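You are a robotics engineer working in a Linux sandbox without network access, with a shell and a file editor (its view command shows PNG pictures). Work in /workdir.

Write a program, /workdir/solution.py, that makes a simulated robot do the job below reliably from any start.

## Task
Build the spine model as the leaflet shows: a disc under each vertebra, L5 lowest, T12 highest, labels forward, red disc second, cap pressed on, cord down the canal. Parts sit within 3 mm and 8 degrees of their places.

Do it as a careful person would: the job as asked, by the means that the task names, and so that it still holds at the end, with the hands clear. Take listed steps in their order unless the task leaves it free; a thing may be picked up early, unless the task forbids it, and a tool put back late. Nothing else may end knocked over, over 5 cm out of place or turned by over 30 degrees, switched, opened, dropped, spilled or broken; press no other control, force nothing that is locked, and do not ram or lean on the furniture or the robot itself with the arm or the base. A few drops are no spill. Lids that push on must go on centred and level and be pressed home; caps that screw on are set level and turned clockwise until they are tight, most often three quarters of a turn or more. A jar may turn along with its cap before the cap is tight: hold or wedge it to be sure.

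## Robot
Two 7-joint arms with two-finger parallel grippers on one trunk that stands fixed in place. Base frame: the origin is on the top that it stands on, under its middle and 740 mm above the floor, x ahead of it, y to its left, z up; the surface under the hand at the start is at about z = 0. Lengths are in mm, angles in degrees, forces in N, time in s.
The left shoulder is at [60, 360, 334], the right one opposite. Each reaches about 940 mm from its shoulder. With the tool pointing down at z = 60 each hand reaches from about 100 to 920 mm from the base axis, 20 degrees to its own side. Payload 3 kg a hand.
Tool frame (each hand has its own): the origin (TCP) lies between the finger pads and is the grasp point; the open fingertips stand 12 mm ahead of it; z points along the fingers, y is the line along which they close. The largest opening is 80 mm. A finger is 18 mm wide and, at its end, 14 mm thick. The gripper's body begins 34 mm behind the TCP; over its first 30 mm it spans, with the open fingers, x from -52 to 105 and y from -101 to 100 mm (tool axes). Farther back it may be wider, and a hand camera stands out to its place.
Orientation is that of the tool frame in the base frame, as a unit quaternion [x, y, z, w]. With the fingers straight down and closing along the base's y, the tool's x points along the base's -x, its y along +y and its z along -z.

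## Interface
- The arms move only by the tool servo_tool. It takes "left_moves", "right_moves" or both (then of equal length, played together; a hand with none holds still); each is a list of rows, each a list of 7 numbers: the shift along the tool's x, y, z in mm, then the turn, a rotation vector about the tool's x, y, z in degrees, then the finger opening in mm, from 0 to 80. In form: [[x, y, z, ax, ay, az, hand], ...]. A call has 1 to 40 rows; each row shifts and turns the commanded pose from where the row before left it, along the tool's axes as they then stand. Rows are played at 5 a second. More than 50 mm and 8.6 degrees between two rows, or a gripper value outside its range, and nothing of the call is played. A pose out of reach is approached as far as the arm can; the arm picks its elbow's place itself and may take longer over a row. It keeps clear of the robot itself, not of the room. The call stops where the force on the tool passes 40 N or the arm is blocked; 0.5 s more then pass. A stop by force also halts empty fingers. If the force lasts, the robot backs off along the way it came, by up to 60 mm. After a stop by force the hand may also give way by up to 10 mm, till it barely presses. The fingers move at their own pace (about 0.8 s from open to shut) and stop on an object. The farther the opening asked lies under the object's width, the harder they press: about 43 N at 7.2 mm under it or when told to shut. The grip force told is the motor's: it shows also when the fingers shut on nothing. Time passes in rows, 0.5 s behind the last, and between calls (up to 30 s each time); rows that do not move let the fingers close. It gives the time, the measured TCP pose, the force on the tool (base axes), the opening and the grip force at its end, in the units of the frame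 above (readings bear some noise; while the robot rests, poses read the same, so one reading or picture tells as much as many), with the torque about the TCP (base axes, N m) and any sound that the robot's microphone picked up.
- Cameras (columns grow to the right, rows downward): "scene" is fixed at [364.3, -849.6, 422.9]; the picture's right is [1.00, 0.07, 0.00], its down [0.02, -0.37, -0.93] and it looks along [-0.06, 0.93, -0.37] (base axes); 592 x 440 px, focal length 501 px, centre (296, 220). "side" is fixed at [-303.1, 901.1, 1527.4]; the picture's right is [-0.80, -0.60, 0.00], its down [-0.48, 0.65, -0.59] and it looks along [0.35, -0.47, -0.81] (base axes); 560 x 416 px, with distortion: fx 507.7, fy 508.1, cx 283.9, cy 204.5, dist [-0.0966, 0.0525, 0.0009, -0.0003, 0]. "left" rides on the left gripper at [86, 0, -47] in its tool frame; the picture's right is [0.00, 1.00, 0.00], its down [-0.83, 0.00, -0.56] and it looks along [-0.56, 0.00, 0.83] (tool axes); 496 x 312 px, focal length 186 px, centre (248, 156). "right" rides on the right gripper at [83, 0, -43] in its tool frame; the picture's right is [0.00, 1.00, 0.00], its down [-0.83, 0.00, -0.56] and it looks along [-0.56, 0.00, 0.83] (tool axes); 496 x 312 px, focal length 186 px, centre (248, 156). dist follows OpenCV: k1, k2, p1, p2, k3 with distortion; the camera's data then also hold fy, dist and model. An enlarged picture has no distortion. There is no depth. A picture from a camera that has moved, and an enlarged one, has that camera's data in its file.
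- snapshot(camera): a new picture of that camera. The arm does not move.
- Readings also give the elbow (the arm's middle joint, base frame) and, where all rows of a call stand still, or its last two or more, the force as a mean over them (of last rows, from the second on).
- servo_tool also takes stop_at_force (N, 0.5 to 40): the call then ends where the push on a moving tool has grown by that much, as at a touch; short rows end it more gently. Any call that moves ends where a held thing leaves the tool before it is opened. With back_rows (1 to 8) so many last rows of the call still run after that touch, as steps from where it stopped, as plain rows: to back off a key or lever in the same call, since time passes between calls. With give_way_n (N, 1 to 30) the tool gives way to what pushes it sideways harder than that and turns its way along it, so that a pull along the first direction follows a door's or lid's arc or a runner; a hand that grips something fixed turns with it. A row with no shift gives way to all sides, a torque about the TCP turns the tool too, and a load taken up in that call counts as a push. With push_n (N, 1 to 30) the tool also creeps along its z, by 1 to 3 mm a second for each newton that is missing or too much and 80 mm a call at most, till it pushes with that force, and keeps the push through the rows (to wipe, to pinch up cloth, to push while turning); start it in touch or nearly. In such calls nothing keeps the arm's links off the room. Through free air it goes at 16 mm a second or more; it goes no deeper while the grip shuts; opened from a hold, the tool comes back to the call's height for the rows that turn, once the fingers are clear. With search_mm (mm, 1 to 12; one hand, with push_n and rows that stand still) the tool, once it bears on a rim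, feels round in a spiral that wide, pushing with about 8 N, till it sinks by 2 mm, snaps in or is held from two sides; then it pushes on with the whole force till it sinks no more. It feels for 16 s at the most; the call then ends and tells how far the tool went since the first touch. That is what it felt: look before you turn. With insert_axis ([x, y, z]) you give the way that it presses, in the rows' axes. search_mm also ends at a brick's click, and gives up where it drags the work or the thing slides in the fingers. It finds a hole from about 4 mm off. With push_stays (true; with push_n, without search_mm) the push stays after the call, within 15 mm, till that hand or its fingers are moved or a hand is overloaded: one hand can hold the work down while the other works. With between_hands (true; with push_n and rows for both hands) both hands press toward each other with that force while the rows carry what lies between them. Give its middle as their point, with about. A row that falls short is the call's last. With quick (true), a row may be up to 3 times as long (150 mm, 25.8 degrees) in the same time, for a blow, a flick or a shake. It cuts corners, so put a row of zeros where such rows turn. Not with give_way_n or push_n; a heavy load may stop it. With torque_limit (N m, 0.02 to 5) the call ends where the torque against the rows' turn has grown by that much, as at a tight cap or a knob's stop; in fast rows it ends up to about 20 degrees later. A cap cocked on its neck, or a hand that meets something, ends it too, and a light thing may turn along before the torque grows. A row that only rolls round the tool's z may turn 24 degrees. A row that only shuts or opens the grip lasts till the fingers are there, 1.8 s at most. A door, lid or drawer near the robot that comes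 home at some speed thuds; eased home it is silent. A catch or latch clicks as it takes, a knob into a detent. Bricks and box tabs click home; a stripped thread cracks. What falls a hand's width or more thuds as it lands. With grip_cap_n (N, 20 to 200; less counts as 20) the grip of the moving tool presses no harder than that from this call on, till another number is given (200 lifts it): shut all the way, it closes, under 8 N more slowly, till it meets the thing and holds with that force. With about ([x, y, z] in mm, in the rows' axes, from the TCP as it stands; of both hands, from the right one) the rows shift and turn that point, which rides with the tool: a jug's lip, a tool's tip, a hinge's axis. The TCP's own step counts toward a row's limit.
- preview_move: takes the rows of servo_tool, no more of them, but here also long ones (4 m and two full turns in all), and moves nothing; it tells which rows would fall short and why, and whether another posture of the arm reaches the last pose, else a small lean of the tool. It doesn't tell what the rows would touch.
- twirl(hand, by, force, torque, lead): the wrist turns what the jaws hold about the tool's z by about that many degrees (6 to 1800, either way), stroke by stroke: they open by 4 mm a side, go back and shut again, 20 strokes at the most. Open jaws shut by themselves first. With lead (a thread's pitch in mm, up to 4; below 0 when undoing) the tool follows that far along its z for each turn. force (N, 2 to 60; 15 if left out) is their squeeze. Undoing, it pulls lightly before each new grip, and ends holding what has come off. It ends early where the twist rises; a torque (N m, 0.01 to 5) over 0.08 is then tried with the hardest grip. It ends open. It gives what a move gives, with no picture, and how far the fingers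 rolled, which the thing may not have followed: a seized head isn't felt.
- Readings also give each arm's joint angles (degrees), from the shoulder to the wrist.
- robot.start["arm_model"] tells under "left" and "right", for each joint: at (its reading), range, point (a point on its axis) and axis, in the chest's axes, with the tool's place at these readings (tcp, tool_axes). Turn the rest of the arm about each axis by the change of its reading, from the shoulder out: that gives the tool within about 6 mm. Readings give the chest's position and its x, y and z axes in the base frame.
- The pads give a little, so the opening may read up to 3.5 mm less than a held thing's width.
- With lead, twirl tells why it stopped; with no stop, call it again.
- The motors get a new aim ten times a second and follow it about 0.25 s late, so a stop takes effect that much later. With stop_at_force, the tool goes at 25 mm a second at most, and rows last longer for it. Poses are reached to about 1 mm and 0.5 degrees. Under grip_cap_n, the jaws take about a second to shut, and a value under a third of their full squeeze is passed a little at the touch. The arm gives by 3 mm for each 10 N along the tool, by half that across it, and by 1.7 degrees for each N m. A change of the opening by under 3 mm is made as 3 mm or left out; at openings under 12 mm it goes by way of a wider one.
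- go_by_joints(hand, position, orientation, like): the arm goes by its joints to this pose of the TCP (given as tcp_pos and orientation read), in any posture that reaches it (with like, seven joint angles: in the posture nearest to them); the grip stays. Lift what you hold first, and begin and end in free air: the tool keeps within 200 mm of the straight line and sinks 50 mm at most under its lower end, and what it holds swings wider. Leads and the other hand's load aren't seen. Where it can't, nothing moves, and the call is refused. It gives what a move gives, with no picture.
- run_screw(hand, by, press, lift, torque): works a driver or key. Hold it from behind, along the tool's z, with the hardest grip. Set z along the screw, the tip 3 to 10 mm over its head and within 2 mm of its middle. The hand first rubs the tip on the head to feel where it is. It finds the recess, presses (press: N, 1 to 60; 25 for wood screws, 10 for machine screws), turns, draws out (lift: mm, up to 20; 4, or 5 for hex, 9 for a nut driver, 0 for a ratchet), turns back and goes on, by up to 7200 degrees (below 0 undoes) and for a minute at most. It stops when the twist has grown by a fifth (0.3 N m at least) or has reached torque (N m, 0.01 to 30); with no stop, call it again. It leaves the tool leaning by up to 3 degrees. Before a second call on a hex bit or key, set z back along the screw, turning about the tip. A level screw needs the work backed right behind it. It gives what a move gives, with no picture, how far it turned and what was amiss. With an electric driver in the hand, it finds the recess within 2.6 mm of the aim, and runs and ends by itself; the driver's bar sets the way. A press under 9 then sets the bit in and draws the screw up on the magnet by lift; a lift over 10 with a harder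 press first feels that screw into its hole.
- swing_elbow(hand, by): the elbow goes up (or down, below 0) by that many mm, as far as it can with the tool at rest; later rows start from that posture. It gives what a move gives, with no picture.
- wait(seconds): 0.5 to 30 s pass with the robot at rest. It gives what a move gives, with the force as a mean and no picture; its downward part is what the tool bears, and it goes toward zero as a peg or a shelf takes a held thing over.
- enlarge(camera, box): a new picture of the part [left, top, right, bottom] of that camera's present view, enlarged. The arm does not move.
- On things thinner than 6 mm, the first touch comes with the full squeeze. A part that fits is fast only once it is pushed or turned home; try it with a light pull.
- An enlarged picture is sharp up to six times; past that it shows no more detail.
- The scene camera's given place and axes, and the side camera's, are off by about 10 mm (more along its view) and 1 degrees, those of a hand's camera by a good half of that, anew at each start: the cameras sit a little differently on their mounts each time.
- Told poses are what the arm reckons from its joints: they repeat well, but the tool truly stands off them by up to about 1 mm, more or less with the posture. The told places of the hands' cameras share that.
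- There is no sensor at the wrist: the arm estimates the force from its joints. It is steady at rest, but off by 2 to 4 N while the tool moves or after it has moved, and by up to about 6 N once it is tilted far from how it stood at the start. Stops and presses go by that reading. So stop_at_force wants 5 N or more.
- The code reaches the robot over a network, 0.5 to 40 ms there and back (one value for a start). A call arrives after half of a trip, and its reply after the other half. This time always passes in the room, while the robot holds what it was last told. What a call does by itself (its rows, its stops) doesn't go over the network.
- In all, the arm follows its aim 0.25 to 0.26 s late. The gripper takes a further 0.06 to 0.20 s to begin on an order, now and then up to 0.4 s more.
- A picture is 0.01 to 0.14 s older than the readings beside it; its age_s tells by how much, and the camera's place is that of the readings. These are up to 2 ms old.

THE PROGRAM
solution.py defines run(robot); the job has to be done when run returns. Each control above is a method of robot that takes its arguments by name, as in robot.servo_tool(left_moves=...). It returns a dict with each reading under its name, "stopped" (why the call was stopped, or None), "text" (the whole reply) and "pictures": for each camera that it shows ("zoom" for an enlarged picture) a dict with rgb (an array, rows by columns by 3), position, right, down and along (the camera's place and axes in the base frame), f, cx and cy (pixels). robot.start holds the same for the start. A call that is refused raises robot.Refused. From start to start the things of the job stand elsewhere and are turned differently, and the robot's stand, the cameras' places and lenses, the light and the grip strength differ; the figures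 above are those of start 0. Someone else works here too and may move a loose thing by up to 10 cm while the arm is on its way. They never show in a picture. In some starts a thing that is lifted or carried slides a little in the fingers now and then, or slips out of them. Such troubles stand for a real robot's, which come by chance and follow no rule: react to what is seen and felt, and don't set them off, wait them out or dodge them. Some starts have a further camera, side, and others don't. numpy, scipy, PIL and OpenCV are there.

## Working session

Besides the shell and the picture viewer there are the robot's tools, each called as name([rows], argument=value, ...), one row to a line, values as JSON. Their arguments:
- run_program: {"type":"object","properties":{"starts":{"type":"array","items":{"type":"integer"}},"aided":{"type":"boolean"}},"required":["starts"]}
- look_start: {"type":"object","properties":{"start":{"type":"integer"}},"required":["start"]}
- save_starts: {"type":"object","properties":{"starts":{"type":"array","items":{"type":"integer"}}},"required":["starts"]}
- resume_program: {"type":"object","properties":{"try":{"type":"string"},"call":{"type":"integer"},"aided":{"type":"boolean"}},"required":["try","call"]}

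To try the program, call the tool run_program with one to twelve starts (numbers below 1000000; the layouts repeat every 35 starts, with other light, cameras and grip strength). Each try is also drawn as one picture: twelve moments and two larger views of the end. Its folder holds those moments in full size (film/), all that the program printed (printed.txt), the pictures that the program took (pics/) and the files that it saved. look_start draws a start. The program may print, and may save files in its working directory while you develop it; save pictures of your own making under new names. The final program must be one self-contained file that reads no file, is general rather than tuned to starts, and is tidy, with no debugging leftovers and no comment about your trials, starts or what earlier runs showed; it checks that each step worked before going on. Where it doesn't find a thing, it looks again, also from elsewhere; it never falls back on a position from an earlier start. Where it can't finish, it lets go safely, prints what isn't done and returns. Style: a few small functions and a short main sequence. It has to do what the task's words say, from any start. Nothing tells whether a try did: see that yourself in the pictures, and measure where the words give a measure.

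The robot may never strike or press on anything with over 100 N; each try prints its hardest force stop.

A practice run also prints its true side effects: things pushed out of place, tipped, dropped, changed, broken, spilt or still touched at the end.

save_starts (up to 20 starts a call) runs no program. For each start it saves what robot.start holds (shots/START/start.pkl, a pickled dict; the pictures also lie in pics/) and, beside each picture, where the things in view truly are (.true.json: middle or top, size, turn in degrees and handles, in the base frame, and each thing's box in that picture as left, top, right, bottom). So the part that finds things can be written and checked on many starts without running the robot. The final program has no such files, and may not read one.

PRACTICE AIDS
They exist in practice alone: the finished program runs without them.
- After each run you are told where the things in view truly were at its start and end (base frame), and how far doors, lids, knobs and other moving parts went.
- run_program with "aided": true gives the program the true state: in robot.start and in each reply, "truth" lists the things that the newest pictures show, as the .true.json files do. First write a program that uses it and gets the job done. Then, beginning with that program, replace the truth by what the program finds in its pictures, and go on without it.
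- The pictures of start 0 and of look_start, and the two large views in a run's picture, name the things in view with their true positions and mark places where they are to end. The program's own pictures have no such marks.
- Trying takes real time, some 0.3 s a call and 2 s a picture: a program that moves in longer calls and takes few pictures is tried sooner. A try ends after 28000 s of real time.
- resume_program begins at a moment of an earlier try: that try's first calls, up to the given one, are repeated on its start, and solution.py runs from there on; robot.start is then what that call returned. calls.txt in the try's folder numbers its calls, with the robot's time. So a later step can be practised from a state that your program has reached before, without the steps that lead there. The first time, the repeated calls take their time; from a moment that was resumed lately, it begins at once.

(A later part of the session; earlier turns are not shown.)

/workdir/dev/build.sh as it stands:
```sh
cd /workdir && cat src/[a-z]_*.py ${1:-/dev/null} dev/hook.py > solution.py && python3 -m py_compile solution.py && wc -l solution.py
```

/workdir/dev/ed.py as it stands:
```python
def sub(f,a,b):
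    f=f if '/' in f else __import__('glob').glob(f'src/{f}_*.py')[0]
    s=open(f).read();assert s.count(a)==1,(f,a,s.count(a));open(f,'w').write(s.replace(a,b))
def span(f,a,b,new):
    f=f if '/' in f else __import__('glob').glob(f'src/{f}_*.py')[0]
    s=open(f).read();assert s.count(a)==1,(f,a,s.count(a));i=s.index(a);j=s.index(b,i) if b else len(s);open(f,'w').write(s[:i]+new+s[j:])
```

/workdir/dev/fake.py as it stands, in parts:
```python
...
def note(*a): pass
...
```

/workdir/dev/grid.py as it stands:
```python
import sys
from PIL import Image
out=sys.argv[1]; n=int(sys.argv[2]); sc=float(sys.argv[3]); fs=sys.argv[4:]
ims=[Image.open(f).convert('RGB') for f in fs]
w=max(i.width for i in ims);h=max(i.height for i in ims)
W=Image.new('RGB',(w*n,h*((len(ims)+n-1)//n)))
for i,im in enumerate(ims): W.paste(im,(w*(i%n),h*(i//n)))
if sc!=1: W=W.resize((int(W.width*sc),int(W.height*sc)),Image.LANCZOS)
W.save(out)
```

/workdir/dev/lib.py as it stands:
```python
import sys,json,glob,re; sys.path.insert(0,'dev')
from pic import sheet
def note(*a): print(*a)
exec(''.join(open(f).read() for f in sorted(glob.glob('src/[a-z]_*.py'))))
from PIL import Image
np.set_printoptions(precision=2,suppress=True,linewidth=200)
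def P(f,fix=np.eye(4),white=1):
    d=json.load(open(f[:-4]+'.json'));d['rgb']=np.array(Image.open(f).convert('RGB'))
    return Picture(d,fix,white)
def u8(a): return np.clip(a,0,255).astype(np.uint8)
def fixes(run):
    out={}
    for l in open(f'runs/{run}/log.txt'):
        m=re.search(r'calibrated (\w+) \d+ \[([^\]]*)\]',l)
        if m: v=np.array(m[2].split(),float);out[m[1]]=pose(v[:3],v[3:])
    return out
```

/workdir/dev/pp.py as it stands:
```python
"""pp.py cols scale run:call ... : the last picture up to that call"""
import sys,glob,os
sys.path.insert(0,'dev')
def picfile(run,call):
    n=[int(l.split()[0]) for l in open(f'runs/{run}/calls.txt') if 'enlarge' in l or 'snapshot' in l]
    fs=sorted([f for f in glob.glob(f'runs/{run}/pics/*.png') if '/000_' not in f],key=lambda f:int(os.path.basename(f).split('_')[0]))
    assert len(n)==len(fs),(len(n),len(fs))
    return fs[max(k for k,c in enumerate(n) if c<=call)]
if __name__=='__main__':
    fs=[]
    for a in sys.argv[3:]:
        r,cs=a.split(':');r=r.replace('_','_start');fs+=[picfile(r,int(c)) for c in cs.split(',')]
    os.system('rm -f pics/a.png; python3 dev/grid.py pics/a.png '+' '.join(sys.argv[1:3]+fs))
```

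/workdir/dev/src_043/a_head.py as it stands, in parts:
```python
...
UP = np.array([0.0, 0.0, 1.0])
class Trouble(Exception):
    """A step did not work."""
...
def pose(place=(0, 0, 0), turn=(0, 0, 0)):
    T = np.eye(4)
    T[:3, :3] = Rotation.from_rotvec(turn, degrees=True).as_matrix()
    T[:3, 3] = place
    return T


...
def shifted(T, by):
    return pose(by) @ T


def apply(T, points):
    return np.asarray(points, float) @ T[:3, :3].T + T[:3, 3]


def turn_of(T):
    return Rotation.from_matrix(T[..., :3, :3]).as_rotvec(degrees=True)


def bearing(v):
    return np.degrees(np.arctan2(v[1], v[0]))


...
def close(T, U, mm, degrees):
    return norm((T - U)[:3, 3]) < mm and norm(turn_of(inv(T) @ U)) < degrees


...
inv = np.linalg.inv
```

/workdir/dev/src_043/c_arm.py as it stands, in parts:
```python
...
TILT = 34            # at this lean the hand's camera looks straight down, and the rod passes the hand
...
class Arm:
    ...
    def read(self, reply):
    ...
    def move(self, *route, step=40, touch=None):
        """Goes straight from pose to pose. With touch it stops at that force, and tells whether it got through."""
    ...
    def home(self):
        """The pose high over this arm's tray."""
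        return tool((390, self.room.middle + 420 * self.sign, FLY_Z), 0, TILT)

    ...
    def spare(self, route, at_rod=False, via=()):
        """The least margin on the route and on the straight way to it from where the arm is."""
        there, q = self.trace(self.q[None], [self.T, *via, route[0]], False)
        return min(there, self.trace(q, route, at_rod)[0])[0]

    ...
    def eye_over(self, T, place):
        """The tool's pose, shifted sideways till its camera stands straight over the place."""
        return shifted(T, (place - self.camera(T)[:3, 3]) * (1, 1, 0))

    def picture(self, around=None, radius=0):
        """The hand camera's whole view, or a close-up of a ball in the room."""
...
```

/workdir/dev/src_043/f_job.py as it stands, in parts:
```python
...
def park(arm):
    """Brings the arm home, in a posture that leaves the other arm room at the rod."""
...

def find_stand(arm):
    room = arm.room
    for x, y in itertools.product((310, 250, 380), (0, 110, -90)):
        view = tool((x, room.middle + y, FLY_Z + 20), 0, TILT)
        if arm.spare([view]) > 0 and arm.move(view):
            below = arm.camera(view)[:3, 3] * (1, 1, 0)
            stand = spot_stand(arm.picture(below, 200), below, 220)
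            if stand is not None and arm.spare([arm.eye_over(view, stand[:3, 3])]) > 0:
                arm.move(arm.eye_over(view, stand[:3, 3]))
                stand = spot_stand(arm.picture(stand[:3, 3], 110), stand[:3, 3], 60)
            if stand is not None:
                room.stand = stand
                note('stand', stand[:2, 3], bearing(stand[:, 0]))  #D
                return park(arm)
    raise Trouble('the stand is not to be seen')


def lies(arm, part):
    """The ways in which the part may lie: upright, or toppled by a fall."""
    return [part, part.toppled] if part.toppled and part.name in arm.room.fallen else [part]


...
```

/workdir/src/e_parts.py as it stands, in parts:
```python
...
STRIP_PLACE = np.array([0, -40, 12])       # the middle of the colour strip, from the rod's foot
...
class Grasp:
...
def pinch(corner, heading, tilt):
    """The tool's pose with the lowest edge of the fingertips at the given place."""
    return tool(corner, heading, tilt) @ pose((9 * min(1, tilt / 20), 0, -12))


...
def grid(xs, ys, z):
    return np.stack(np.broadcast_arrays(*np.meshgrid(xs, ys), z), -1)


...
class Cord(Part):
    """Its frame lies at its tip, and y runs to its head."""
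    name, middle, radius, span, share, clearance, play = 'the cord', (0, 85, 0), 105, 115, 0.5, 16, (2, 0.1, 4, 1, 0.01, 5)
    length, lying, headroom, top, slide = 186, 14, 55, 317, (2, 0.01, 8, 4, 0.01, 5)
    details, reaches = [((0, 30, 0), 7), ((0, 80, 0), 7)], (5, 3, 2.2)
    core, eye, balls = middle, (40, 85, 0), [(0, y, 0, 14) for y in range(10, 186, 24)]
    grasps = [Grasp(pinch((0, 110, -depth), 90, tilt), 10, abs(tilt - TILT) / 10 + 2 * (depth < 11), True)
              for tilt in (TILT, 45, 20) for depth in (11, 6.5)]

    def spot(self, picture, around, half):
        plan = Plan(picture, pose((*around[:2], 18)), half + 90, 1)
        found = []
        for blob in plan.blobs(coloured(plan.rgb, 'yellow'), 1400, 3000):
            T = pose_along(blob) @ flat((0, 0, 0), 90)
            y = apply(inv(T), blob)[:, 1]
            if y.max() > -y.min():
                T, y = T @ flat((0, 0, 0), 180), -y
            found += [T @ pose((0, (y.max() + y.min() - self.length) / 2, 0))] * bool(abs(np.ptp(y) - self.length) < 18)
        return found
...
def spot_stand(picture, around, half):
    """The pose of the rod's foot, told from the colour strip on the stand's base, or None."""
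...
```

run_program(starts=[96,97,98,99,100,101,103,104,137,1000,2101,3153])

```text
start 96: the program ran to its end; ended at 843 s after 740 calls; force stops 0; side effects: none; picture: runs/044_start96/film.png
truly, at the start (base frame, mm): sacrum stand middle [200.0, -55.0, 161.0], turned -53.0 degrees; spinal disc middle [214.0, -415.0, 9.0], turned 111.0 degrees; purple-tipped vertebra middle [351.0, 282.0, 20.0], turned -82.0 degrees; bulging disc middle [299.0, -301.0, 9.0], turned -96.0 degrees; blue-tipped vertebra middle [239.0, 373.0, 20.0], turned -91.0 degrees; spinal disc middle [232.0, -235.0, 9.0], turned -86.0 degrees; green-tipped vertebra middle [357.0, 180.0, 20.0], turned -87.0 degrees; spinal disc middle [299.0, -367.0, 9.0], turned -81.0 degrees; yellow-tipped vertebra middle [244.0, 277.0, 20.0], turned -82.0 degrees; spinal disc middle [231.0, -301.0, 9.0], turned -96.0 degrees; orange-tipped vertebra middle [348.0, 378.0, 20.0], turned -91.0 degrees; spinal disc middle [300.0, -235.0, 9.0], turned -86.0 degrees; red-tipped vertebra middle [250.0, 175.0, 20.0], turned -87.0 degrees; spinal cord rod middle [379.0, -323.0, 18.0], turned 180.0 degrees; end cap middle [143.0, -481.0, 12.0], turned 58.0 degrees; health booklet middle [684.0, -1.0, 388.0], turned -90.0 degrees
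truly, at the end (base frame, mm): sacrum stand middle [200.0, -55.0, 161.0], turned -54.0 degrees; spinal disc middle [192.0, -61.0, 207.0], turned 125.0 degrees; purple-tipped vertebra middle [212.0, -46.0, 125.0], turned -54.0 degrees; bulging disc middle [192.0, -61.0, 139.0], turned -54.0 degrees; blue-tipped vertebra middle [212.0, -45.0, 159.0], turned -50.0 degrees; spinal disc middle [192.0, -61.0, 274.0], turned -52.0 degrees; green-tipped vertebra middle [213.0, -46.0, 193.0], turned -54.0 degrees; spinal disc middle [192.0, -61.0, 105.0], turned -50.0 degrees; yellow-tipped vertebra middle [213.0, -45.0, 227.0], turned -54.0 degrees; spinal disc middle [192.0, -61.0, 173.0], turned -54.0 degrees; orange-tipped vertebra middle [213.0, -44.0, 261.0], turned -51.0 degrees; spinal disc middle [192.0, -61.0, 240.0], turned -52.0 degrees; red-tipped vertebra middle [214.0, -45.0, 294.0], turned -54.0 degrees; spinal cord rod middle [213.0, -45.0, 224.0], turned -117.0 degrees; end cap middle [192.0, -61.0, 317.0], turned 49.0 degrees; health booklet middle [684.0, 174.0, 388.0], turned -90.0 degrees
Trying again: a blue disc is no longer where it was.
The spine model is built.

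start 97: the program ran to its end; ended at 708 s after 648 calls; force stops 0; side effects: none; picture: runs/044_start97/film.png
truly, at the start (base frame, mm): sacrum stand middle [319.0, -174.0, 161.0], turned -106.0 degrees; spinal disc middle [109.0, -514.0, 5.0], turned -133.0 degrees; purple-tipped vertebra middle [363.0, 152.0, 20.0], turned -85.0 degrees; bulging disc middle [319.0, -421.0, 9.0], turned -102.0 degrees; blue-tipped vertebra middle [255.0, 248.0, 20.0], turned -94.0 degrees; spinal disc middle [258.0, -348.0, 9.0], turned -92.0 degrees; green-tipped vertebra middle [363.0, 50.0, 20.0], turned -90.0 degrees; spinal disc middle [313.0, -487.0, 9.0], turned -87.0 degrees; yellow-tipped vertebra middle [255.0, 152.0, 20.0], turned -85.0 degrees; spinal disc middle [252.0, -414.0, 9.0], turned -102.0 degrees; orange-tipped vertebra middle [366.0, 312.0, 21.0], turned -20.0 degrees; spinal disc middle [326.0, -355.0, 9.0], turned -92.0 degrees; red-tipped vertebra middle [256.0, 50.0, 20.0], turned -90.0 degrees; spinal cord rod middle [397.0, -451.0, 18.0], turned 174.0 degrees; end cap middle [271.0, -541.0, 16.0], turned -96.0 degrees; health booklet middle [684.0, -101.0, 388.0], turned -90.0 degrees
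truly, at the end (base frame, mm): sacrum stand middle [319.0, -174.0, 161.0], turned -105.0 degrees; spinal disc middle [310.0, -171.0, 274.0], turned -105.0 degrees; purple-tipped vertebra middle [334.0, -178.0, 125.0], turned -104.0 degrees; bulging disc middle [310.0, -172.0, 139.0], turned -105.0 degrees; blue-tipped vertebra middle [334.0, -179.0, 159.0], turned -106.0 degrees; spinal disc middle [310.0, -171.0, 240.0], turned -106.0 degrees; green-tipped vertebra middle [334.0, -180.0, 193.0], turned -109.0 degrees; spinal disc middle [309.0, -172.0, 105.0], turned -105.0 degrees; yellow-tipped vertebra middle [335.0, -179.0, 227.0], turned -106.0 degrees; spinal disc middle [310.0, -171.0, 173.0], turned -106.0 degrees; orange-tipped vertebra middle [335.0, -178.0, 261.0], turned -106.0 degrees; spinal disc middle [310.0, -172.0, 207.0], turned -104.0 degrees; red-tipped vertebra middle [336.0, -179.0, 294.0], turned -106.0 degrees; spinal cord rod middle [336.0, -179.0, 224.0], turned -124.0 degrees; end cap middle [310.0, -171.0, 317.0], turned -112.0 degrees; health booklet middle [684.0, 74.0, 388.0], turned -90.0 degrees
The spine model is built.

start 98: the program ran to its end; ended at 859 s after 735 calls; force stops 0; side effects: none; picture: runs/044_start98/film.png
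truly, at the start (base frame, mm): sacrum stand middle [333.0, -153.0, 161.0], turned -118.0 degrees; spinal disc middle [86.0, -505.0, 5.0], turned 64.0 degrees; purple-tipped vertebra middle [354.0, 144.0, 20.0], turned -80.0 degrees; bulging disc middle [311.0, -390.0, 9.0], turned -98.0 degrees; blue-tipped vertebra middle [239.0, 231.0, 20.0], turned -89.0 degrees; spinal disc middle [246.0, -322.0, 9.0], turned -88.0 degrees; green-tipped vertebra middle [362.0, 42.0, 20.0], turned -85.0 degrees; spinal disc middle [309.0, -456.0, 9.0], turned -83.0 degrees; yellow-tipped vertebra middle [247.0, 135.0, 20.0], turned -80.0 degrees; spinal disc middle [244.0, -388.0, 9.0], turned -98.0 degrees; orange-tipped vertebra middle [347.0, 239.0, 20.0], turned -89.0 degrees; spinal disc middle [314.0, -324.0, 9.0], turned -88.0 degrees; red-tipped vertebra middle [255.0, 33.0, 20.0], turned -85.0 degrees; spinal cord rod middle [391.0, -415.0, 18.0], turned 178.0 degrees; end cap middle [130.0, -580.0, 12.0], turned 119.0 degrees; health booklet middle [684.0, -101.0, 388.0], turned -90.0 degrees
truly, at the end (base frame, mm): sacrum stand middle [333.0, -152.0, 161.0], turned -119.0 degrees; spinal disc middle [324.0, -147.0, 274.0], turned -117.0 degrees; purple-tipped vertebra middle [346.0, -160.0, 125.0], turned -120.0 degrees; bulging disc middle [324.0, -147.0, 139.0], turned -115.0 degrees; blue-tipped vertebra middle [347.0, -160.0, 159.0], turned -119.0 degrees; spinal disc middle [324.0, -147.0, 240.0], turned -118.0 degrees; green-tipped vertebra middle [347.0, -160.0, 193.0], turned -119.0 degrees; spinal disc middle [324.0, -148.0, 105.0], turned -119.0 degrees; yellow-tipped vertebra middle [347.0, -160.0, 227.0], turned -119.0 degrees; spinal disc middle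 [324.0, -147.0, 173.0], turned -119.0 degrees; orange-tipped vertebra middle [347.0, -160.0, 261.0], turned -119.0 degrees; spinal disc middle [324.0, -147.0, 207.0], turned -118.0 degrees; red-tipped vertebra middle [348.0, -160.0, 294.0], turned -117.0 degrees; spinal cord rod middle [348.0, -160.0, 224.0], turned -89.0 degrees; end cap middle [324.0, -148.0, 317.0], turned 92.0 degrees; health booklet middle [684.0, 74.0, 388.0], turned -90.0 degrees
Trying again: a blue disc is no longer where it was.
The spine model is built.

start 99: the program ran to its end; ended at 815 s after 727 calls; force stops 0; side effects: none; picture: runs/044_start99/film.png
truly, at the start (base frame, mm): sacrum stand middle [333.0, 49.0, 161.0], turned -29.0 degrees; spinal disc middle [215.0, -292.0, 9.0], turned -103.0 degrees; purple-tipped vertebra middle [354.0, 383.0, 20.0], turned -81.0 degrees; bulging disc middle [316.0, -200.0, 9.0], turned -99.0 degrees; blue-tipped vertebra middle [240.0, 471.0, 20.0], turned -90.0 degrees; spinal disc middle [251.0, -130.0, 9.0], turned -89.0 degrees; green-tipped vertebra middle [362.0, 281.0, 20.0], turned -86.0 degrees; spinal disc middle [313.0, -265.0, 9.0], turned -84.0 degrees; yellow-tipped vertebra middle [247.0, 375.0, 20.0], turned -81.0 degrees; spinal disc middle [248.0, -196.0, 9.0], turned -99.0 degrees; orange-tipped vertebra middle [348.0, 479.0, 20.0], turned -90.0 degrees; spinal disc middle [319.0, -134.0, 9.0], turned -89.0 degrees; red-tipped vertebra middle [255.0, 273.0, 20.0], turned -86.0 degrees; spinal cord rod middle [395.0, -225.0, 18.0], turned 177.0 degrees; end cap middle [274.0, -322.0, 16.0], turned -93.0 degrees; health booklet middle [684.0, -76.0, 388.0], turned -90.0 degrees
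truly, at the end (base frame, mm): sacrum stand middle [333.0, 48.0, 161.0], turned -29.0 degrees; spinal disc middle [328.0, 40.0, 207.0], turned -30.0 degrees; purple-tipped vertebra middle [339.0, 62.0, 125.0], turned -26.0 degrees; bulging disc middle [328.0, 40.0, 139.0], turned -31.0 degrees; blue-tipped vertebra middle [341.0, 62.0, 159.0], turned -30.0 degrees; spinal disc middle [328.0, 39.0, 274.0], turned -29.0 degrees; green-tipped vertebra middle [339.0, 63.0, 193.0], turned -26.0 degrees; spinal disc middle [328.0, 39.0, 105.0], turned -29.0 degrees; yellow-tipped vertebra middle [340.0, 63.0, 227.0], turned -28.0 degrees; spinal disc middle [328.0, 39.0, 173.0], turned -29.0 degrees; orange-tipped vertebra middle [341.0, 62.0, 261.0], turned -30.0 degrees; spinal disc middle [328.0, 39.0, 240.0], turned -29.0 degrees; red-tipped vertebra middle [341.0, 63.0, 294.0], turned -29.0 degrees; spinal cord rod middle [342.0, 63.0, 224.0], turned -90.0 degrees; end cap middle [328.0, 40.0, 317.0], turned -77.0 degrees; health booklet middle [684.0, 274.0, 388.0], turned -90.0 degrees
The spine model is built.

start 100: the program ran to its end; ended at 759 s after 695 calls; force stops 0; side effects: none; picture: runs/044_start100/film.png
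truly, at the start (base frame, mm): sacrum stand middle [255.0, 14.0, 161.0], turned -65.0 degrees; spinal disc middle [216.0, -341.0, 9.0], turned -110.0 degrees; purple-tipped vertebra middle [350.0, 289.0, 20.0], turned -85.0 degrees; bulging disc middle [301.0, -256.0, 9.0], turned -96.0 degrees; blue-tipped vertebra middle [242.0, 385.0, 20.0], turned -94.0 degrees; spinal disc middle [233.0, -190.0, 9.0], turned -86.0 degrees; green-tipped vertebra middle [351.0, 187.0, 20.0], turned -90.0 degrees; spinal disc middle [301.0, -322.0, 9.0], turned -81.0 degrees; yellow-tipped vertebra middle [243.0, 289.0, 20.0], turned -85.0 degrees; spinal disc middle [233.0, -256.0, 9.0], turned -96.0 degrees; orange-tipped vertebra middle [351.0, 385.0, 20.0], turned -94.0 degrees; spinal disc middle [301.0, -190.0, 9.0], turned -86.0 degrees; red-tipped vertebra middle [244.0, 186.0, 20.0], turned -90.0 degrees; spinal cord rod middle [381.0, -278.0, 18.0], turned 180.0 degrees; end cap middle [278.0, -433.0, 12.0], turned -143.0 degrees; health booklet middle [684.0, 224.0, 388.0], turned -90.0 degrees
truly, at the end (base frame, mm): sacrum stand middle [254.0, 14.0, 161.0], turned -65.0 degrees; spinal disc middle [245.0, 11.0, 173.0], turned -65.0 degrees; purple-tipped vertebra middle [268.0, 22.0, 125.0], turned -64.0 degrees; bulging disc middle [245.0, 11.0, 139.0], turned -64.0 degrees; blue-tipped vertebra middle [268.0, 22.0, 159.0], turned -64.0 degrees; spinal disc middle [245.0, 10.0, 274.0], turned -65.0 degrees; green-tipped vertebra middle [269.0, 22.0, 193.0], turned -65.0 degrees; spinal disc middle [245.0, 10.0, 105.0], turned -66.0 degrees; yellow-tipped vertebra middle [268.0, 23.0, 227.0], turned -61.0 degrees; spinal disc middle [245.0, 10.0, 207.0],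 turned -62.0 degrees; orange-tipped vertebra middle [268.0, 22.0, 261.0], turned -64.0 degrees; spinal disc middle [245.0, 10.0, 240.0], turned -65.0 degrees; red-tipped vertebra middle [269.0, 22.0, 294.0], turned -64.0 degrees; spinal cord rod middle [269.0, 22.0, 224.0], turned 2.0 degrees; end cap middle [245.0, 10.0, 317.0], turned -162.0 degrees; health booklet middle [684.0, 224.0, 388.0], turned -90.0 degrees
The spine model is built.

start 101: the program ran to its end; ended at 955 s after 811 calls; force stops 0; side effects: none; picture: runs/044_start101/film.png
truly, at the start (base frame, mm): sacrum stand middle [165.0, -19.0, 161.0], turned 32.0 degrees; spinal disc middle [193.0, -318.0, 9.0], turned -83.0 degrees; purple-tipped vertebra middle [308.0, 278.0, 20.0], turned -86.0 degrees; bulging disc middle [264.0, -255.0, 9.0], turned -98.0 degrees; blue-tipped vertebra middle [203.0, 377.0, 20.0], turned -95.0 degrees; spinal disc middle [198.0, -186.0, 9.0], turned -88.0 degrees; green-tipped vertebra middle [307.0, 176.0, 20.0], turned -91.0 degrees; spinal disc middle [261.0, -321.0, 9.0], turned -83.0 degrees; yellow-tipped vertebra middle [201.0, 281.0, 20.0], turned -86.0 degrees; spinal disc middle [196.0, -252.0, 9.0], turned -98.0 degrees; orange-tipped vertebra middle [312.0, 374.0, 20.0], turned -95.0 degrees; spinal disc middle [266.0, -189.0, 9.0], turned -88.0 degrees; red-tipped vertebra middle [199.0, 175.0, 20.0], turned 86.0 degrees; spinal cord rod middle [343.0, -280.0, 18.0], turned 178.0 degrees; end cap middle [223.0, -377.0, 16.0], turned -92.0 degrees; health booklet middle [634.0, 49.0, 388.0], turned -90.0 degrees
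truly, at the end (base frame, mm): sacrum stand middle [165.0, -19.0, 161.0], turned 32.0 degrees; spinal disc middle [171.0, -27.0, 173.0], turned 34.0 degrees; purple-tipped vertebra middle [157.0, -6.0, 125.0], turned 33.0 degrees; bulging disc middle [171.0, -27.0, 139.0], turned -146.0 degrees; blue-tipped vertebra middle [157.0, -5.0, 159.0], turned 33.0 degrees; spinal disc middle [171.0, -27.0, 274.0], turned -148.0 degrees; green-tipped vertebra middle [156.0, -5.0, 193.0], turned 34.0 degrees; spinal disc middle [171.0, -27.0, 105.0], turned -149.0 degrees; yellow-tipped vertebra middle [157.0, -5.0, 227.0], turned 32.0 degrees; spinal disc middle [171.0, -27.0, 240.0], turned -147.0 degrees; orange-tipped vertebra middle [156.0, -5.0, 260.0], turned 33.0 degrees; spinal disc middle [171.0, -27.0, 207.0], turned -148.0 degrees; red-tipped vertebra middle [155.0, -5.0, 294.0], turned 35.0 degrees; spinal cord rod middle [155.0, -6.0, 224.0], turned -36.0 degrees; end cap middle [170.0, -27.0, 317.0], turned -105.0 degrees; health booklet middle [634.0, 224.0, 388.0], turned -90.0 degrees
Trying again: L4 is no longer where it was.
Trying again: L4 is no longer where it was.
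The spine model is built.

start 103: the program ran to its end; ended at 842 s after 756 calls; force stops 0; side effects: none; picture: runs/044_start103/film.png
truly, at the start (base frame, mm): sacrum stand middle [206.0, -13.0, 161.0], turned 15.0 degrees; spinal disc middle [233.0, -322.0, 9.0], turned -81.0 degrees; purple-tipped vertebra middle [353.0, 303.0, 20.0], turned -82.0 degrees; bulging disc middle [301.0, -256.0, 9.0], turned -96.0 degrees; blue-tipped vertebra middle [241.0, 394.0, 20.0], turned -91.0 degrees; spinal disc middle [233.0, -190.0, 9.0], turned -86.0 degrees; green-tipped vertebra middle [358.0, 201.0, 20.0], turned -87.0 degrees; spinal disc middle [301.0, -322.0, 9.0], turned -81.0 degrees; yellow-tipped vertebra middle [246.0, 298.0, 20.0], turned -82.0 degrees; spinal disc middle [233.0, -256.0, 9.0], turned -96.0 degrees; orange-tipped vertebra middle [350.0, 399.0, 20.0], turned -91.0 degrees; spinal disc middle [301.0, -190.0, 9.0], turned -86.0 degrees; red-tipped vertebra middle [251.0, 196.0, 20.0], turned -87.0 degrees; spinal cord rod middle [381.0, -278.0, 18.0], turned 180.0 degrees; end cap middle [279.0, -450.0, 12.0], turned 141.0 degrees; health booklet middle [684.0, 224.0, 388.0], turned -90.0 degrees
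truly, at the end (base frame, mm): sacrum stand middle [207.0, -14.0, 161.0], turned 15.0 degrees; spinal disc middle [210.0, -24.0, 173.0], turned -164.0 degrees; purple-tipped vertebra middle [203.0, 0.0, 125.0], turned 16.0 degrees; bulging disc middle [210.0, -24.0, 139.0], turned -164.0 degrees; blue-tipped vertebra middle [204.0, 1.0, 159.0], turned 13.0 degrees; spinal disc middle [210.0, -24.0, 240.0], turned -165.0 degrees; green-tipped vertebra middle [204.0, 2.0, 193.0], turned 12.0 degrees; spinal disc middle [210.0, -24.0, 105.0], turned -166.0 degrees; yellow-tipped vertebra middle [202.0, 2.0, 227.0], turned 16.0 degrees; spinal disc middle [210.0, -24.0, 207.0], turned -165.0 degrees; orange-tipped vertebra middle [203.0, 2.0, 261.0], turned 14.0 degrees; spinal disc middle [210.0, -24.0, 274.0], turned -164.0 degrees; red-tipped vertebra middle [203.0, 2.0, 294.0], turned 15.0 degrees; spinal cord rod middle [203.0, 3.0, 224.0], turned -89.0 degrees; end cap middle [210.0, -24.0, 317.0], turned 156.0 degrees; health booklet middle [684.0, 224.0, 388.0], turned -90.0 degrees
Trying again: L4 slipped out of the fingers.
The spine model is built.

start 104: the program ran to its end; ended at 762 s after 682 calls; force stops 0; side effects: none; picture: runs/044_start104/film.png
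truly, at the start (base frame, mm): sacrum stand middle [312.0, 41.0, 161.0], turned -51.0 degrees; spinal disc middle [202.0, -389.0, 5.0], turned 153.0 degrees; purple-tipped vertebra middle [355.0, 375.0, 20.0], turned -82.0 degrees; bulging disc middle [301.0, -206.0, 9.0], turned -96.0 degrees; blue-tipped vertebra middle [242.0, 464.0, 20.0], turned -91.0 degrees; spinal disc middle [233.0, -140.0, 9.0], turned -86.0 degrees; green-tipped vertebra middle [362.0, 273.0, 20.0], turned -87.0 degrees; spinal disc middle [301.0, -272.0, 9.0], turned -81.0 degrees; yellow-tipped vertebra middle [248.0, 369.0, 20.0], turned -82.0 degrees; spinal disc middle [233.0, -206.0, 9.0], turned -96.0 degrees; orange-tipped vertebra middle [350.0, 471.0, 20.0], turned -91.0 degrees; spinal disc middle [301.0, -140.0, 9.0], turned -86.0 degrees; red-tipped vertebra middle [255.0, 266.0, 20.0], turned -87.0 degrees; spinal cord rod middle [381.0, -228.0, 18.0], turned 180.0 degrees; end cap middle [285.0, -346.0, 16.0], turned 100.0 degrees; health booklet middle [684.0, -76.0, 388.0], turned -90.0 degrees
truly, at the end (base frame, mm): sacrum stand middle [312.0, 40.0, 161.0], turned -50.0 degrees; spinal disc middle [304.0, 33.0, 274.0], turned 129.0 degrees; purple-tipped vertebra middle [324.0, 50.0, 125.0], turned -50.0 degrees; bulging disc middle [305.0, 34.0, 139.0], turned -50.0 degrees; blue-tipped vertebra middle [325.0, 50.0, 159.0], turned -50.0 degrees; spinal disc middle [305.0, 34.0, 207.0], turned -54.0 degrees; green-tipped vertebra middle [325.0, 50.0, 193.0], turned -51.0 degrees; spinal disc middle [305.0, 34.0, 105.0], turned -50.0 degrees; yellow-tipped vertebra middle [325.0, 51.0, 227.0], turned -49.0 degrees; spinal disc middle [305.0, 33.0, 173.0], turned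 131.0 degrees; orange-tipped vertebra middle [325.0, 51.0, 261.0], turned -50.0 degrees; spinal disc middle [305.0, 33.0, 240.0], turned -51.0 degrees; red-tipped vertebra middle [325.0, 51.0, 294.0], turned -50.0 degrees; spinal cord rod middle [327.0, 51.0, 224.0], turned -107.0 degrees; end cap middle [305.0, 34.0, 317.0], turned 96.0 degrees; health booklet middle [684.0, 274.0, 388.0], turned -90.0 degrees
The spine model is built.

start 137: the program ran to its end; ended at 815 s after 696 calls; force stops 0; side effects: none; picture: runs/044_start137/film.png
truly, at the start (base frame, mm): sacrum stand middle [290.0, 53.0, 161.0], turned 111.0 degrees; spinal disc middle [186.0, -394.0, 5.0], turned -166.0 degrees; purple-tipped vertebra middle [355.0, 352.0, 20.0], turned -82.0 degrees; bulging disc middle [301.0, -206.0, 9.0], turned -96.0 degrees; blue-tipped vertebra middle [241.0, 441.0, 20.0], turned -91.0 degrees; spinal disc middle [233.0, -140.0, 9.0], turned -86.0 degrees; green-tipped vertebra middle [361.0, 250.0, 20.0], turned -87.0 degrees; spinal disc middle [301.0, -272.0, 9.0], turned -81.0 degrees; yellow-tipped vertebra middle [248.0, 346.0, 20.0], turned -82.0 degrees; spinal disc middle [233.0, -206.0, 9.0], turned -96.0 degrees; orange-tipped vertebra middle [358.0, 478.0, 20.0], turned -106.0 degrees; spinal disc middle [301.0, -140.0, 9.0], turned -86.0 degrees; red-tipped vertebra middle [228.0, 236.0, 20.0], turned 70.0 degrees; spinal cord rod middle [381.0, -228.0, 18.0], turned 180.0 degrees; end cap middle [224.0, -329.0, 16.0], turned 145.0 degrees; health booklet middle [684.0, -76.0, 388.0], turned -90.0 degrees
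truly, at the end (base frame, mm): sacrum stand middle [290.0, 53.0, 161.0], turned 111.0 degrees; spinal disc middle [300.0, 56.0, 274.0], turned 110.0 degrees; purple-tipped vertebra middle [276.0, 48.0, 125.0], turned 110.0 degrees; bulging disc middle [300.0, 56.0, 139.0], turned -69.0 degrees; blue-tipped vertebra middle [276.0, 47.0, 159.0], turned 113.0 degrees; spinal disc middle [299.0, 56.0, 240.0], turned -69.0 degrees; green-tipped vertebra middle [276.0, 46.0, 193.0], turned 113.0 degrees; spinal disc middle [300.0, 56.0, 105.0], turned -69.0 degrees; yellow-tipped vertebra middle [275.0, 47.0, 227.0], turned 111.0 degrees; spinal disc middle [300.0, 56.0, 173.0], turned -69.0 degrees; orange-tipped vertebra middle [275.0, 47.0, 261.0], turned 111.0 degrees; spinal disc middle [300.0, 57.0, 207.0], turned -69.0 degrees; red-tipped vertebra middle [274.0, 47.0, 294.0], turned 111.0 degrees; spinal cord rod middle [275.0, 47.0, 224.0], turned -176.0 degrees; end cap middle [300.0, 56.0, 317.0], turned 163.0 degrees; health booklet middle [684.0, 274.0, 388.0], turned -90.0 degrees
The spine model is built.

start 1000: the program ran to its end; ended at 897 s after 778 calls; force stops 0; side effects: none; picture: runs/044_start1000/film.png
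truly, at the start (base frame, mm): sacrum stand middle [282.0, 58.0, 161.0], turned -20.0 degrees; spinal disc middle [234.0, -274.0, 9.0], turned -82.0 degrees; purple-tipped vertebra middle [358.0, 336.0, 20.0], turned -82.0 degrees; bulging disc middle [303.0, -209.0, 9.0], turned -97.0 degrees; blue-tipped vertebra middle [246.0, 427.0, 20.0], turned -91.0 degrees; spinal disc middle [236.0, -142.0, 9.0], turned -87.0 degrees; green-tipped vertebra middle [363.0, 234.0, 20.0], turned -87.0 degrees; spinal disc middle [302.0, -275.0, 9.0], turned -82.0 degrees; yellow-tipped vertebra middle [251.0, 331.0, 20.0], turned -82.0 degrees; spinal disc middle [235.0, -208.0, 9.0], turned -97.0 degrees; orange-tipped vertebra middle [354.0, 432.0, 20.0], turned -91.0 degrees; spinal disc middle [304.0, -143.0, 9.0], turned -87.0 degrees; red-tipped vertebra middle [256.0, 229.0, 20.0], turned -87.0 degrees; spinal cord rod middle [383.0, -232.0, 18.0], turned 179.0 degrees; end cap middle [266.0, -333.0, 16.0], turned -91.0 degrees; health booklet middle [684.0, 274.0, 388.0], turned -90.0 degrees
truly, at the end (base frame, mm): sacrum stand middle [282.0, 58.0, 161.0], turned -20.0 degrees; spinal disc middle [279.0, 49.0, 173.0], turned -16.0 degrees; purple-tipped vertebra middle [287.0, 73.0, 125.0], turned -20.0 degrees; bulging disc middle [278.0, 49.0, 139.0], turned -19.0 degrees; blue-tipped vertebra middle [288.0, 73.0, 159.0], turned -22.0 degrees; spinal disc middle [279.0, 48.0, 274.0], turned -20.0 degrees; green-tipped vertebra middle [289.0, 73.0, 193.0], turned -23.0 degrees; spinal disc middle [279.0, 49.0, 105.0], turned -16.0 degrees; yellow-tipped vertebra middle [289.0, 73.0, 227.0], turned -24.0 degrees; spinal disc middle [279.0, 49.0, 207.0], turned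 -20.0 degrees; orange-tipped vertebra middle [288.0, 73.0, 261.0], turned -19.0 degrees; spinal disc middle [279.0, 49.0, 240.0], turned -19.0 degrees; red-tipped vertebra middle [288.0, 74.0, 294.0], turned -20.0 degrees; spinal cord rod middle [288.0, 74.0, 224.0], turned -124.0 degrees; end cap middle [279.0, 49.0, 317.0], turned -132.0 degrees; health booklet middle [684.0, 274.0, 388.0], turned -90.0 degrees
Trying again: L1 is no longer where it was.
Trying again: L1 slipped out of the fingers.
The spine model is built.

start 2101: the program ran to its end; ended at 918 s after 841 calls; force stops 0; side effects: none; picture: runs/044_start2101/film.png
truly, at the start (base frame, mm): sacrum stand middle [177.0, 65.0, 161.0], turned 68.0 degrees; spinal disc middle [240.0, -257.0, 9.0], turned -87.0 degrees; purple-tipped vertebra middle [355.0, 340.0, 20.0], turned -84.0 degrees; bulging disc middle [315.0, -199.0, 9.0], turned -102.0 degrees; blue-tipped vertebra middle [235.0, 452.0, 20.0], turned 70.0 degrees; spinal disc middle [255.0, -126.0, 9.0], turned -92.0 degrees; green-tipped vertebra middle [358.0, 238.0, 20.0], turned -89.0 degrees; spinal disc middle [308.0, -265.0, 9.0], turned -87.0 degrees; yellow-tipped vertebra middle [248.0, 337.0, 20.0], turned -84.0 degrees; spinal disc middle [248.0, -192.0, 9.0], turned -102.0 degrees; orange-tipped vertebra middle [354.0, 436.0, 20.0], turned -93.0 degrees; spinal disc middle [322.0, -133.0, 9.0], turned -92.0 degrees; red-tipped vertebra middle [236.0, 235.0, 20.0], turned 102.0 degrees; spinal cord rod middle [392.0, -230.0, 18.0], turned 174.0 degrees; end cap middle [205.0, -325.0, 16.0], turned -137.0 degrees; health booklet middle [684.0, 274.0, 388.0], turned -90.0 degrees
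truly, at the end (base frame, mm): sacrum stand middle [178.0, 64.0, 161.0], turned 69.0 degrees; spinal disc middle [187.0, 61.0, 207.0], turned -112.0 degrees; purple-tipped vertebra middle [163.0, 70.0, 125.0], turned 69.0 degrees; bulging disc middle [187.0, 61.0, 139.0], turned -111.0 degrees; blue-tipped vertebra middle [163.0, 71.0, 159.0], turned 68.0 degrees; spinal disc middle [187.0, 61.0, 274.0], turned -111.0 degrees; green-tipped vertebra middle [163.0, 71.0, 193.0], turned 68.0 degrees; spinal disc middle [187.0, 61.0, 105.0], turned -112.0 degrees; yellow-tipped vertebra middle [163.0, 71.0, 227.0], turned 68.0 degrees; spinal disc middle [187.0, 61.0, 173.0], turned -113.0 degrees; orange-tipped vertebra middle [162.0, 71.0, 261.0], turned 68.0 degrees; spinal disc middle [187.0, 61.0, 240.0], turned -112.0 degrees; red-tipped vertebra middle [162.0, 70.0, 294.0], turned 70.0 degrees; spinal cord rod middle [162.0, 71.0, 224.0], turned -124.0 degrees; end cap middle [187.0, 61.0, 317.0], turned -158.0 degrees; health booklet middle [684.0, 274.0, 388.0], turned -90.0 degrees
Trying again: L2 slipped out of the fingers.
The spine model is built.

start 3153: the program ran to its end; ended at 928 s after 972 calls; force stops 0; side effects: none; picture: runs/044_start3153/film.png
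truly, at the start (base frame, mm): sacrum stand middle [237.0, 35.0, 161.0], turned -115.0 degrees; spinal disc middle [236.0, -265.0, 9.0], turned -84.0 degrees; purple-tipped vertebra middle [357.0, 373.0, 20.0], turned -84.0 degrees; bulging disc middle [307.0, -203.0, 9.0], turned -99.0 degrees; blue-tipped vertebra middle [247.0, 467.0, 20.0], turned -93.0 degrees; spinal disc middle [243.0, -134.0, 9.0], turned -89.0 degrees; green-tipped vertebra middle [359.0, 270.0, 20.0], turned -89.0 degrees; spinal disc middle [304.0, -269.0, 9.0], turned -84.0 degrees; yellow-tipped vertebra middle [250.0, 371.0, 20.0], turned -84.0 degrees; spinal disc middle [239.0, -200.0, 9.0], turned -99.0 degrees; orange-tipped vertebra middle [356.0, 469.0, 20.0], turned -93.0 degrees; spinal disc middle [311.0, -137.0, 9.0], turned -89.0 degrees; red-tipped vertebra middle [252.0, 268.0, 20.0], turned -89.0 degrees; spinal cord rod middle [386.0, -230.0, 18.0], turned 177.0 degrees; end cap middle [213.0, -333.0, 16.0], turned 23.0 degrees; health booklet middle [684.0, 274.0, 388.0], turned -90.0 degrees
truly, at the end (base frame, mm): sacrum stand middle [237.0, 35.0, 161.0], turned -115.0 degrees; spinal disc middle [228.0, 39.0, 173.0], turned -112.0 degrees; purple-tipped vertebra middle [251.0, 28.0, 125.0], turned -116.0 degrees; bulging disc middle [228.0, 39.0, 139.0], turned -112.0 degrees; blue-tipped vertebra middle [252.0, 30.0, 159.0], turned -112.0 degrees; spinal disc middle [228.0, 39.0, 274.0], turned -113.0 degrees; green-tipped vertebra middle [251.0, 27.0, 193.0], turned -117.0 degrees; spinal disc middle [228.0, 39.0, 105.0], turned -116.0 degrees; yellow-tipped vertebra middle [252.0, 29.0, 227.0], turned -113.0 degrees; spinal disc middle [228.0, 39.0,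 207.0], turned -113.0 degrees; orange-tipped vertebra middle [252.0, 29.0, 261.0], turned -112.0 degrees; spinal disc middle [228.0, 39.0, 240.0], turned -111.0 degrees; red-tipped vertebra middle [251.0, 26.0, 295.0], turned -119.0 degrees; spinal cord rod middle [396.0, 36.0, 8.0], turned 130.0 degrees; end cap middle [228.0, 39.0, 317.0], turned 43.0 degrees; health booklet middle [684.0, 274.0, 388.0], turned -90.0 degrees
Trying again: T12 is no longer where it was.
Trying again: the cord is no longer where it was.
Trying again: the right arm does not reach the cord.
Trying again: the left arm does not reach the cord.
Trying again: the right arm does not reach the cord.
Trying again: the left arm does not reach the cord.
Trying again: the right arm does not reach the cord.
Trying again: the left arm does not reach the cord.
Trying again: the right arm does not reach the cord.
Trying again: the left arm does not reach the cord.
Trying again: the right arm does not reach the cord.
Trying again: the left arm does not reach the cord.
Stopped: the cord could not be mounted. Not mounted: the cord
```

```bash
cd /workdir && cp -r src dev/src_044 && cp solution.py dev/solution_044.py && sed -n 655,760p runs/044_start3153/calls.txt | awk '{printf "%s:%d%s ",$1,$2,substr($4,1,2)}'
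```

```text
655:736se 656:738se 657:740go 658:741go 659:742go 660:743go 661:744go 662:745go 663:746go 664:748go 665:749go 666:750go 667:751go 668:752go 669:753se 670:753en 671:754se 672:755se 673:755en 674:756se 675:757se 676:757en 677:758se 678:759se 679:759en 680:761se 681:762se 682:765se 683:765en 684:766se 685:766en 686:769se 687:769se 688:770se 689:771se 690:771en 691:771en 692:771en 693:771en 694:771en 695:772en 696:772en 697:772en 698:772en 699:772en 700:772en 701:772en 702:772en 703:772en 704:772en 705:772en 706:772en 707:772en 708:772en 709:772en 710:772en 711:772en 712:773en 713:773en 714:773en 715:773en 716:774se 717:775se 718:775en 719:775en 720:775en 721:775en 722:775en 723:776en 724:776en 725:776sn 726:778se 727:780se 728:782se 729:783en 730:784se 731:784en 732:786se 733:787se 734:788se 735:789se 736:789en 737:789en 738:789sn 739:790se 740:791se 741:793se 742:794en 743:795se 744:795en 745:797se 746:798se 747:799se 748:800se 749:800en 750:800en 751:800en 752:800en 753:800en 754:800en 755:800en 756:800en 757:800en 758:800en 759:801en 760:801en 
```

```bash
cd /workdir && sed -n 612,656p runs/044_start3153/calls.txt | awk '{printf "%s:%d%s ",$1,$2,substr($4,1,2)}'
```

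```text
612:685se 613:685en 614:689se 615:690se 616:691se 617:691se 618:691en 619:691en 620:691sn 621:696se 622:698se 623:698en 624:699se 625:699en 626:701se 627:702se 628:702en 629:703se 630:703en 631:707se 632:709se 633:710se 634:713go 635:714go 636:715go 637:717go 638:718go 639:719go 640:721go 641:722go 642:723go 643:724go 644:725se 645:726se 646:726en 647:726en 648:727se 649:728se 650:728se 651:729se 652:730se 653:732se 654:735se 655:736se 656:738se 
```

```bash
cd /workdir && python3 dev/pp.py 3 0.8 044_3153:630,646,647,670,726,729
```

```text
(no output)
```

View /workdir/pics/a.png

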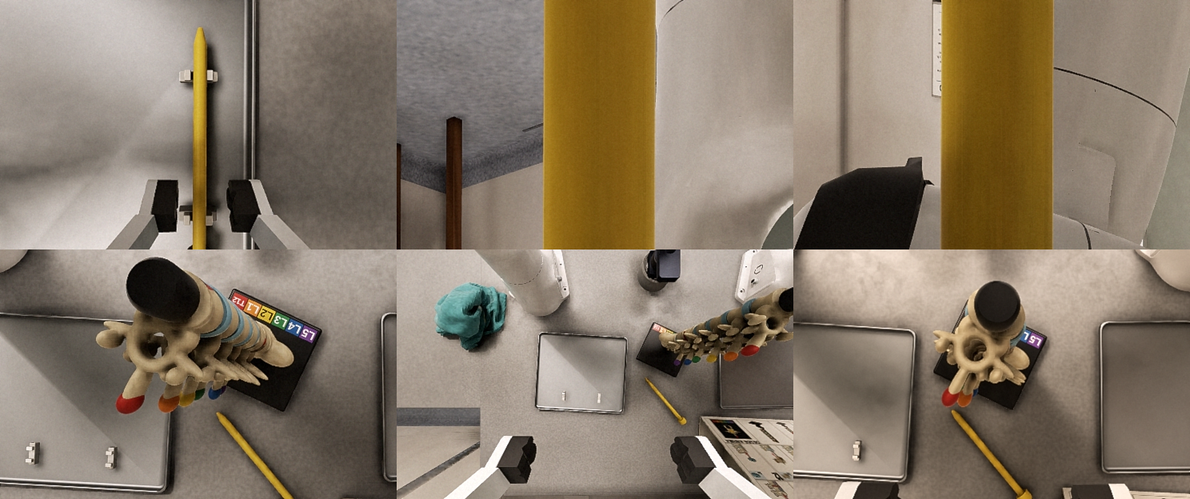

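```bash
cd /workdir && sed -n 596,613p runs/044_start3153/calls.txt | awk '{printf "%s:%d%s ",$1,$2,substr($4,1,2)}'; cat > dev/t_stand.py <<'E'
exec(open('dev/lib.py').read())
from pp import picfile
for c in (611,613,683,685,729,731):
    p=P(picfile('044_start3153',c));w=np.median(p.rgb.reshape(-1,3)/p.rgb.reshape(-1,3)[:,1:2],0);p=P(picfile('044_start3153',c),white=w)
    s=spot_stand(p,p.pose[:3,3],220 if c in(611,683,729) else 60);print(c,p.pose[:3,3],None if s is None else (s[:2,3],bearing(s[:,0])))
E
python3 dev/t_stand.py; python3 dev/pp.py 2 1 044_3153:611,613
```

```text
596:668se 597:668en 598:669se 599:671go 600:672go 601:673go 602:674go 603:675go 604:677go 605:677se 606:678go 607:679go 608:680go 609:681go 610:684se 611:684en 612:685se 613:685en 611 [264.2  37.3 506.2] (array([249.38,  51.36]), np.float64(-88.8101326555205))
613 [252.   58.4 506. ] (array([225.2 ,  36.16]), np.float64(-116.19206003946748))
683 [264.4  35.7 503.2] (array([242.44,  44.73]), np.float64(-102.2320144542227))
685 [244.1  48.5 506.9] (array([220.23,  35.1 ]), np.float64(-120.53502481628585))
729 [265.4  35.  507.3] (array([255.22,  54.67]), np.float64(-83.30831194371677))
731 [253.7  58.8 506.5] (array([220.33,  35.47]), np.float64(-120.46688145735789))
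```

View /workdir/pics/a.png

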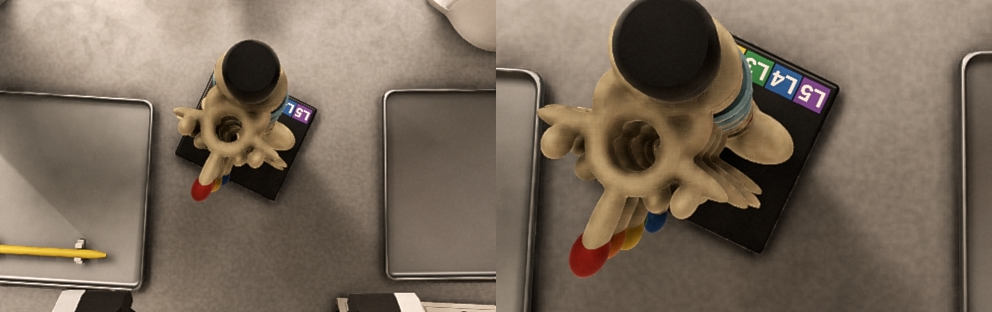

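```bash
cd /workdir && python3 - <<'E'
exec(open('dev/ed.py').read())
span('f','def find_stand(','def lies(','''def look_for_stand(arm, place, radius):
    """The pose of the stand near a place, or None; it is seen from straight over the place if the way there is clear."""
    view = arm.eye_over(shifted(arm.home(), 20 * UP), place)
    if arm.spare([view]) > 0:
        arm.move(view)
    else: note('view not clear', place)  #D
    return spot_stand(arm.picture(place, radius), place, radius)


def find_stand(arm):
    """Finds the stand, and checks its pose from in front, where the spine does not hide the colour strip."""
    room = arm.room
    places = grid((265, 205, 335), room.middle + np.array([0, 110, -90]), 0).reshape(-1, 3)
    for rough in itertools.chain([room.stand], (look_for_stand(arm, place, 210) for place in places)):
        stand = None if rough is None else look_for_stand(arm, apply(rough, STRIP_PLACE), 110)
        if stand is not None: note('stand', stand[:2, 3], bearing(stand[:, 0]), (inv(rough) @ stand)[:2, 3], turn_of(inv(rough) @ stand)[2])  #D
        if stand is not None and close(stand, rough, 12, 5):
            if room.stand is None or not close(stand, room.stand, 4, 2):
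                room.stand = stand
            return park(arm)
    raise Trouble('the stand is not to be seen')


''')
sub('e',"""              for tilt in (TILT, 45, 20) for depth in (11, 6.5)]
""","""              for tilt in (TILT, 45, 20) for depth in (11, 6.5)]
    grasps += [Grasp(pinch((0, y, -6.5), heading, tilt), 10, 3 + (TILT - tilt) / 10 + (y < 100), False)
               for y in (100, 70) for heading in (90, 270) for tilt in (TILT, 17, 0)]
""")
E
sh dev/build.sh; cat dev/fake.py | head -40
```

```text
1527 solution.py
exec(open('dev/lib.py').read())
import pickle
def note(*a): pass
class Fake:
    Refused=KeyError
    def __init__(s,n): s.start=pickle.load(open(f'shots/{n}/start.pkl','rb'))
def world(n):
    r=Fake(n);room=Room();L,R=Arm(r,'left',room),Arm(r,'right',room);L.other=R;R.other=L
    th={}
    for f in glob.glob(f'shots/{n}/pics/*.true.json'):
        for t in json.load(open(f))['things']: th[(t['name'],tuple(t['centre']))]=t
    th=list(th.values());st=[t for t in th if 'sacrum' in t['name']][0]
    room.stand=flat((*st['centre'][:2],0),st['yaw'])@pose((0,-10,0));room.middle=room.stand[1,3]
    vx=max(t['centre'][0] for t in th if 'vert' in t['name'])
    room.leaflet=flat((vx+80,room.middle+300,0),0)
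    for A in (L,R): A.q=A.chain.solve(A.home(),[0,-18,0,125,0,106,0])[0][0];A.T=A.home()
    for A in (L,R):
        q,least=A.postures([A.home()]);q=np.vstack([A.q,q[least>min(24,least.max()-1)]])
        rm=np.minimum((to_segment(A.chain.balls(q),*apply(room.stand,[(0,0,250),(0,0,550)]))-A.chain.radii).min(1),190)
        A.q=q[np.argmax(rm-0.05*norm(q-A.q))]
    return room,L,R,th
```

run_program(starts=[3153], aided=true)

```text
start 3153: the program ran to its end; ended at 744 s after 665 calls; force stops 0; side effects: none; picture: runs/045_start3153/film.png
truly, at the start (base frame, mm): sacrum stand middle [237.0, 35.0, 161.0], turned -115.0 degrees; spinal disc middle [236.0, -265.0, 9.0], turned -84.0 degrees; purple-tipped vertebra middle [357.0, 373.0, 20.0], turned -84.0 degrees; bulging disc middle [307.0, -203.0, 9.0], turned -99.0 degrees; blue-tipped vertebra middle [247.0, 467.0, 20.0], turned -93.0 degrees; spinal disc middle [243.0, -134.0, 9.0], turned -89.0 degrees; green-tipped vertebra middle [359.0, 270.0, 20.0], turned -89.0 degrees; spinal disc middle [304.0, -269.0, 9.0], turned -84.0 degrees; yellow-tipped vertebra middle [250.0, 371.0, 20.0], turned -84.0 degrees; spinal disc middle [239.0, -200.0, 9.0], turned -99.0 degrees; orange-tipped vertebra middle [356.0, 469.0, 20.0], turned -93.0 degrees; spinal disc middle [311.0, -137.0, 9.0], turned -89.0 degrees; red-tipped vertebra middle [252.0, 268.0, 20.0], turned -89.0 degrees; spinal cord rod middle [386.0, -230.0, 18.0], turned 177.0 degrees; end cap middle [213.0, -333.0, 16.0], turned 23.0 degrees; health booklet middle [684.0, 274.0, 388.0], turned -90.0 degrees
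truly, at the end (base frame, mm): sacrum stand middle [237.0, 35.0, 161.0], turned -115.0 degrees; spinal disc middle [228.0, 39.0, 173.0], turned -115.0 degrees; purple-tipped vertebra middle [252.0, 30.0, 125.0], turned -111.0 degrees; bulging disc middle [228.0, 39.0, 139.0], turned -113.0 degrees; blue-tipped vertebra middle [252.0, 29.0, 159.0], turned -115.0 degrees; spinal disc middle [228.0, 40.0, 274.0], turned -115.0 degrees; green-tipped vertebra middle [252.0, 28.0, 193.0], turned -115.0 degrees; spinal disc middle [228.0, 40.0, 105.0], turned -114.0 degrees; yellow-tipped vertebra middle [252.0, 29.0, 227.0], turned -115.0 degrees; spinal disc middle [228.0, 39.0, 207.0], turned -115.0 degrees; orange-tipped vertebra middle [253.0, 29.0, 261.0], turned -113.0 degrees; spinal disc middle [228.0, 40.0, 240.0], turned -114.0 degrees; red-tipped vertebra middle [253.0, 28.0, 294.0], turned -115.0 degrees; spinal cord rod middle [254.0, 27.0, 224.0], turned -174.0 degrees; end cap middle [228.0, 39.0, 317.0], turned 43.0 degrees; health booklet middle [684.0, 274.0, 388.0], turned -90.0 degrees
The spine model is built.
```

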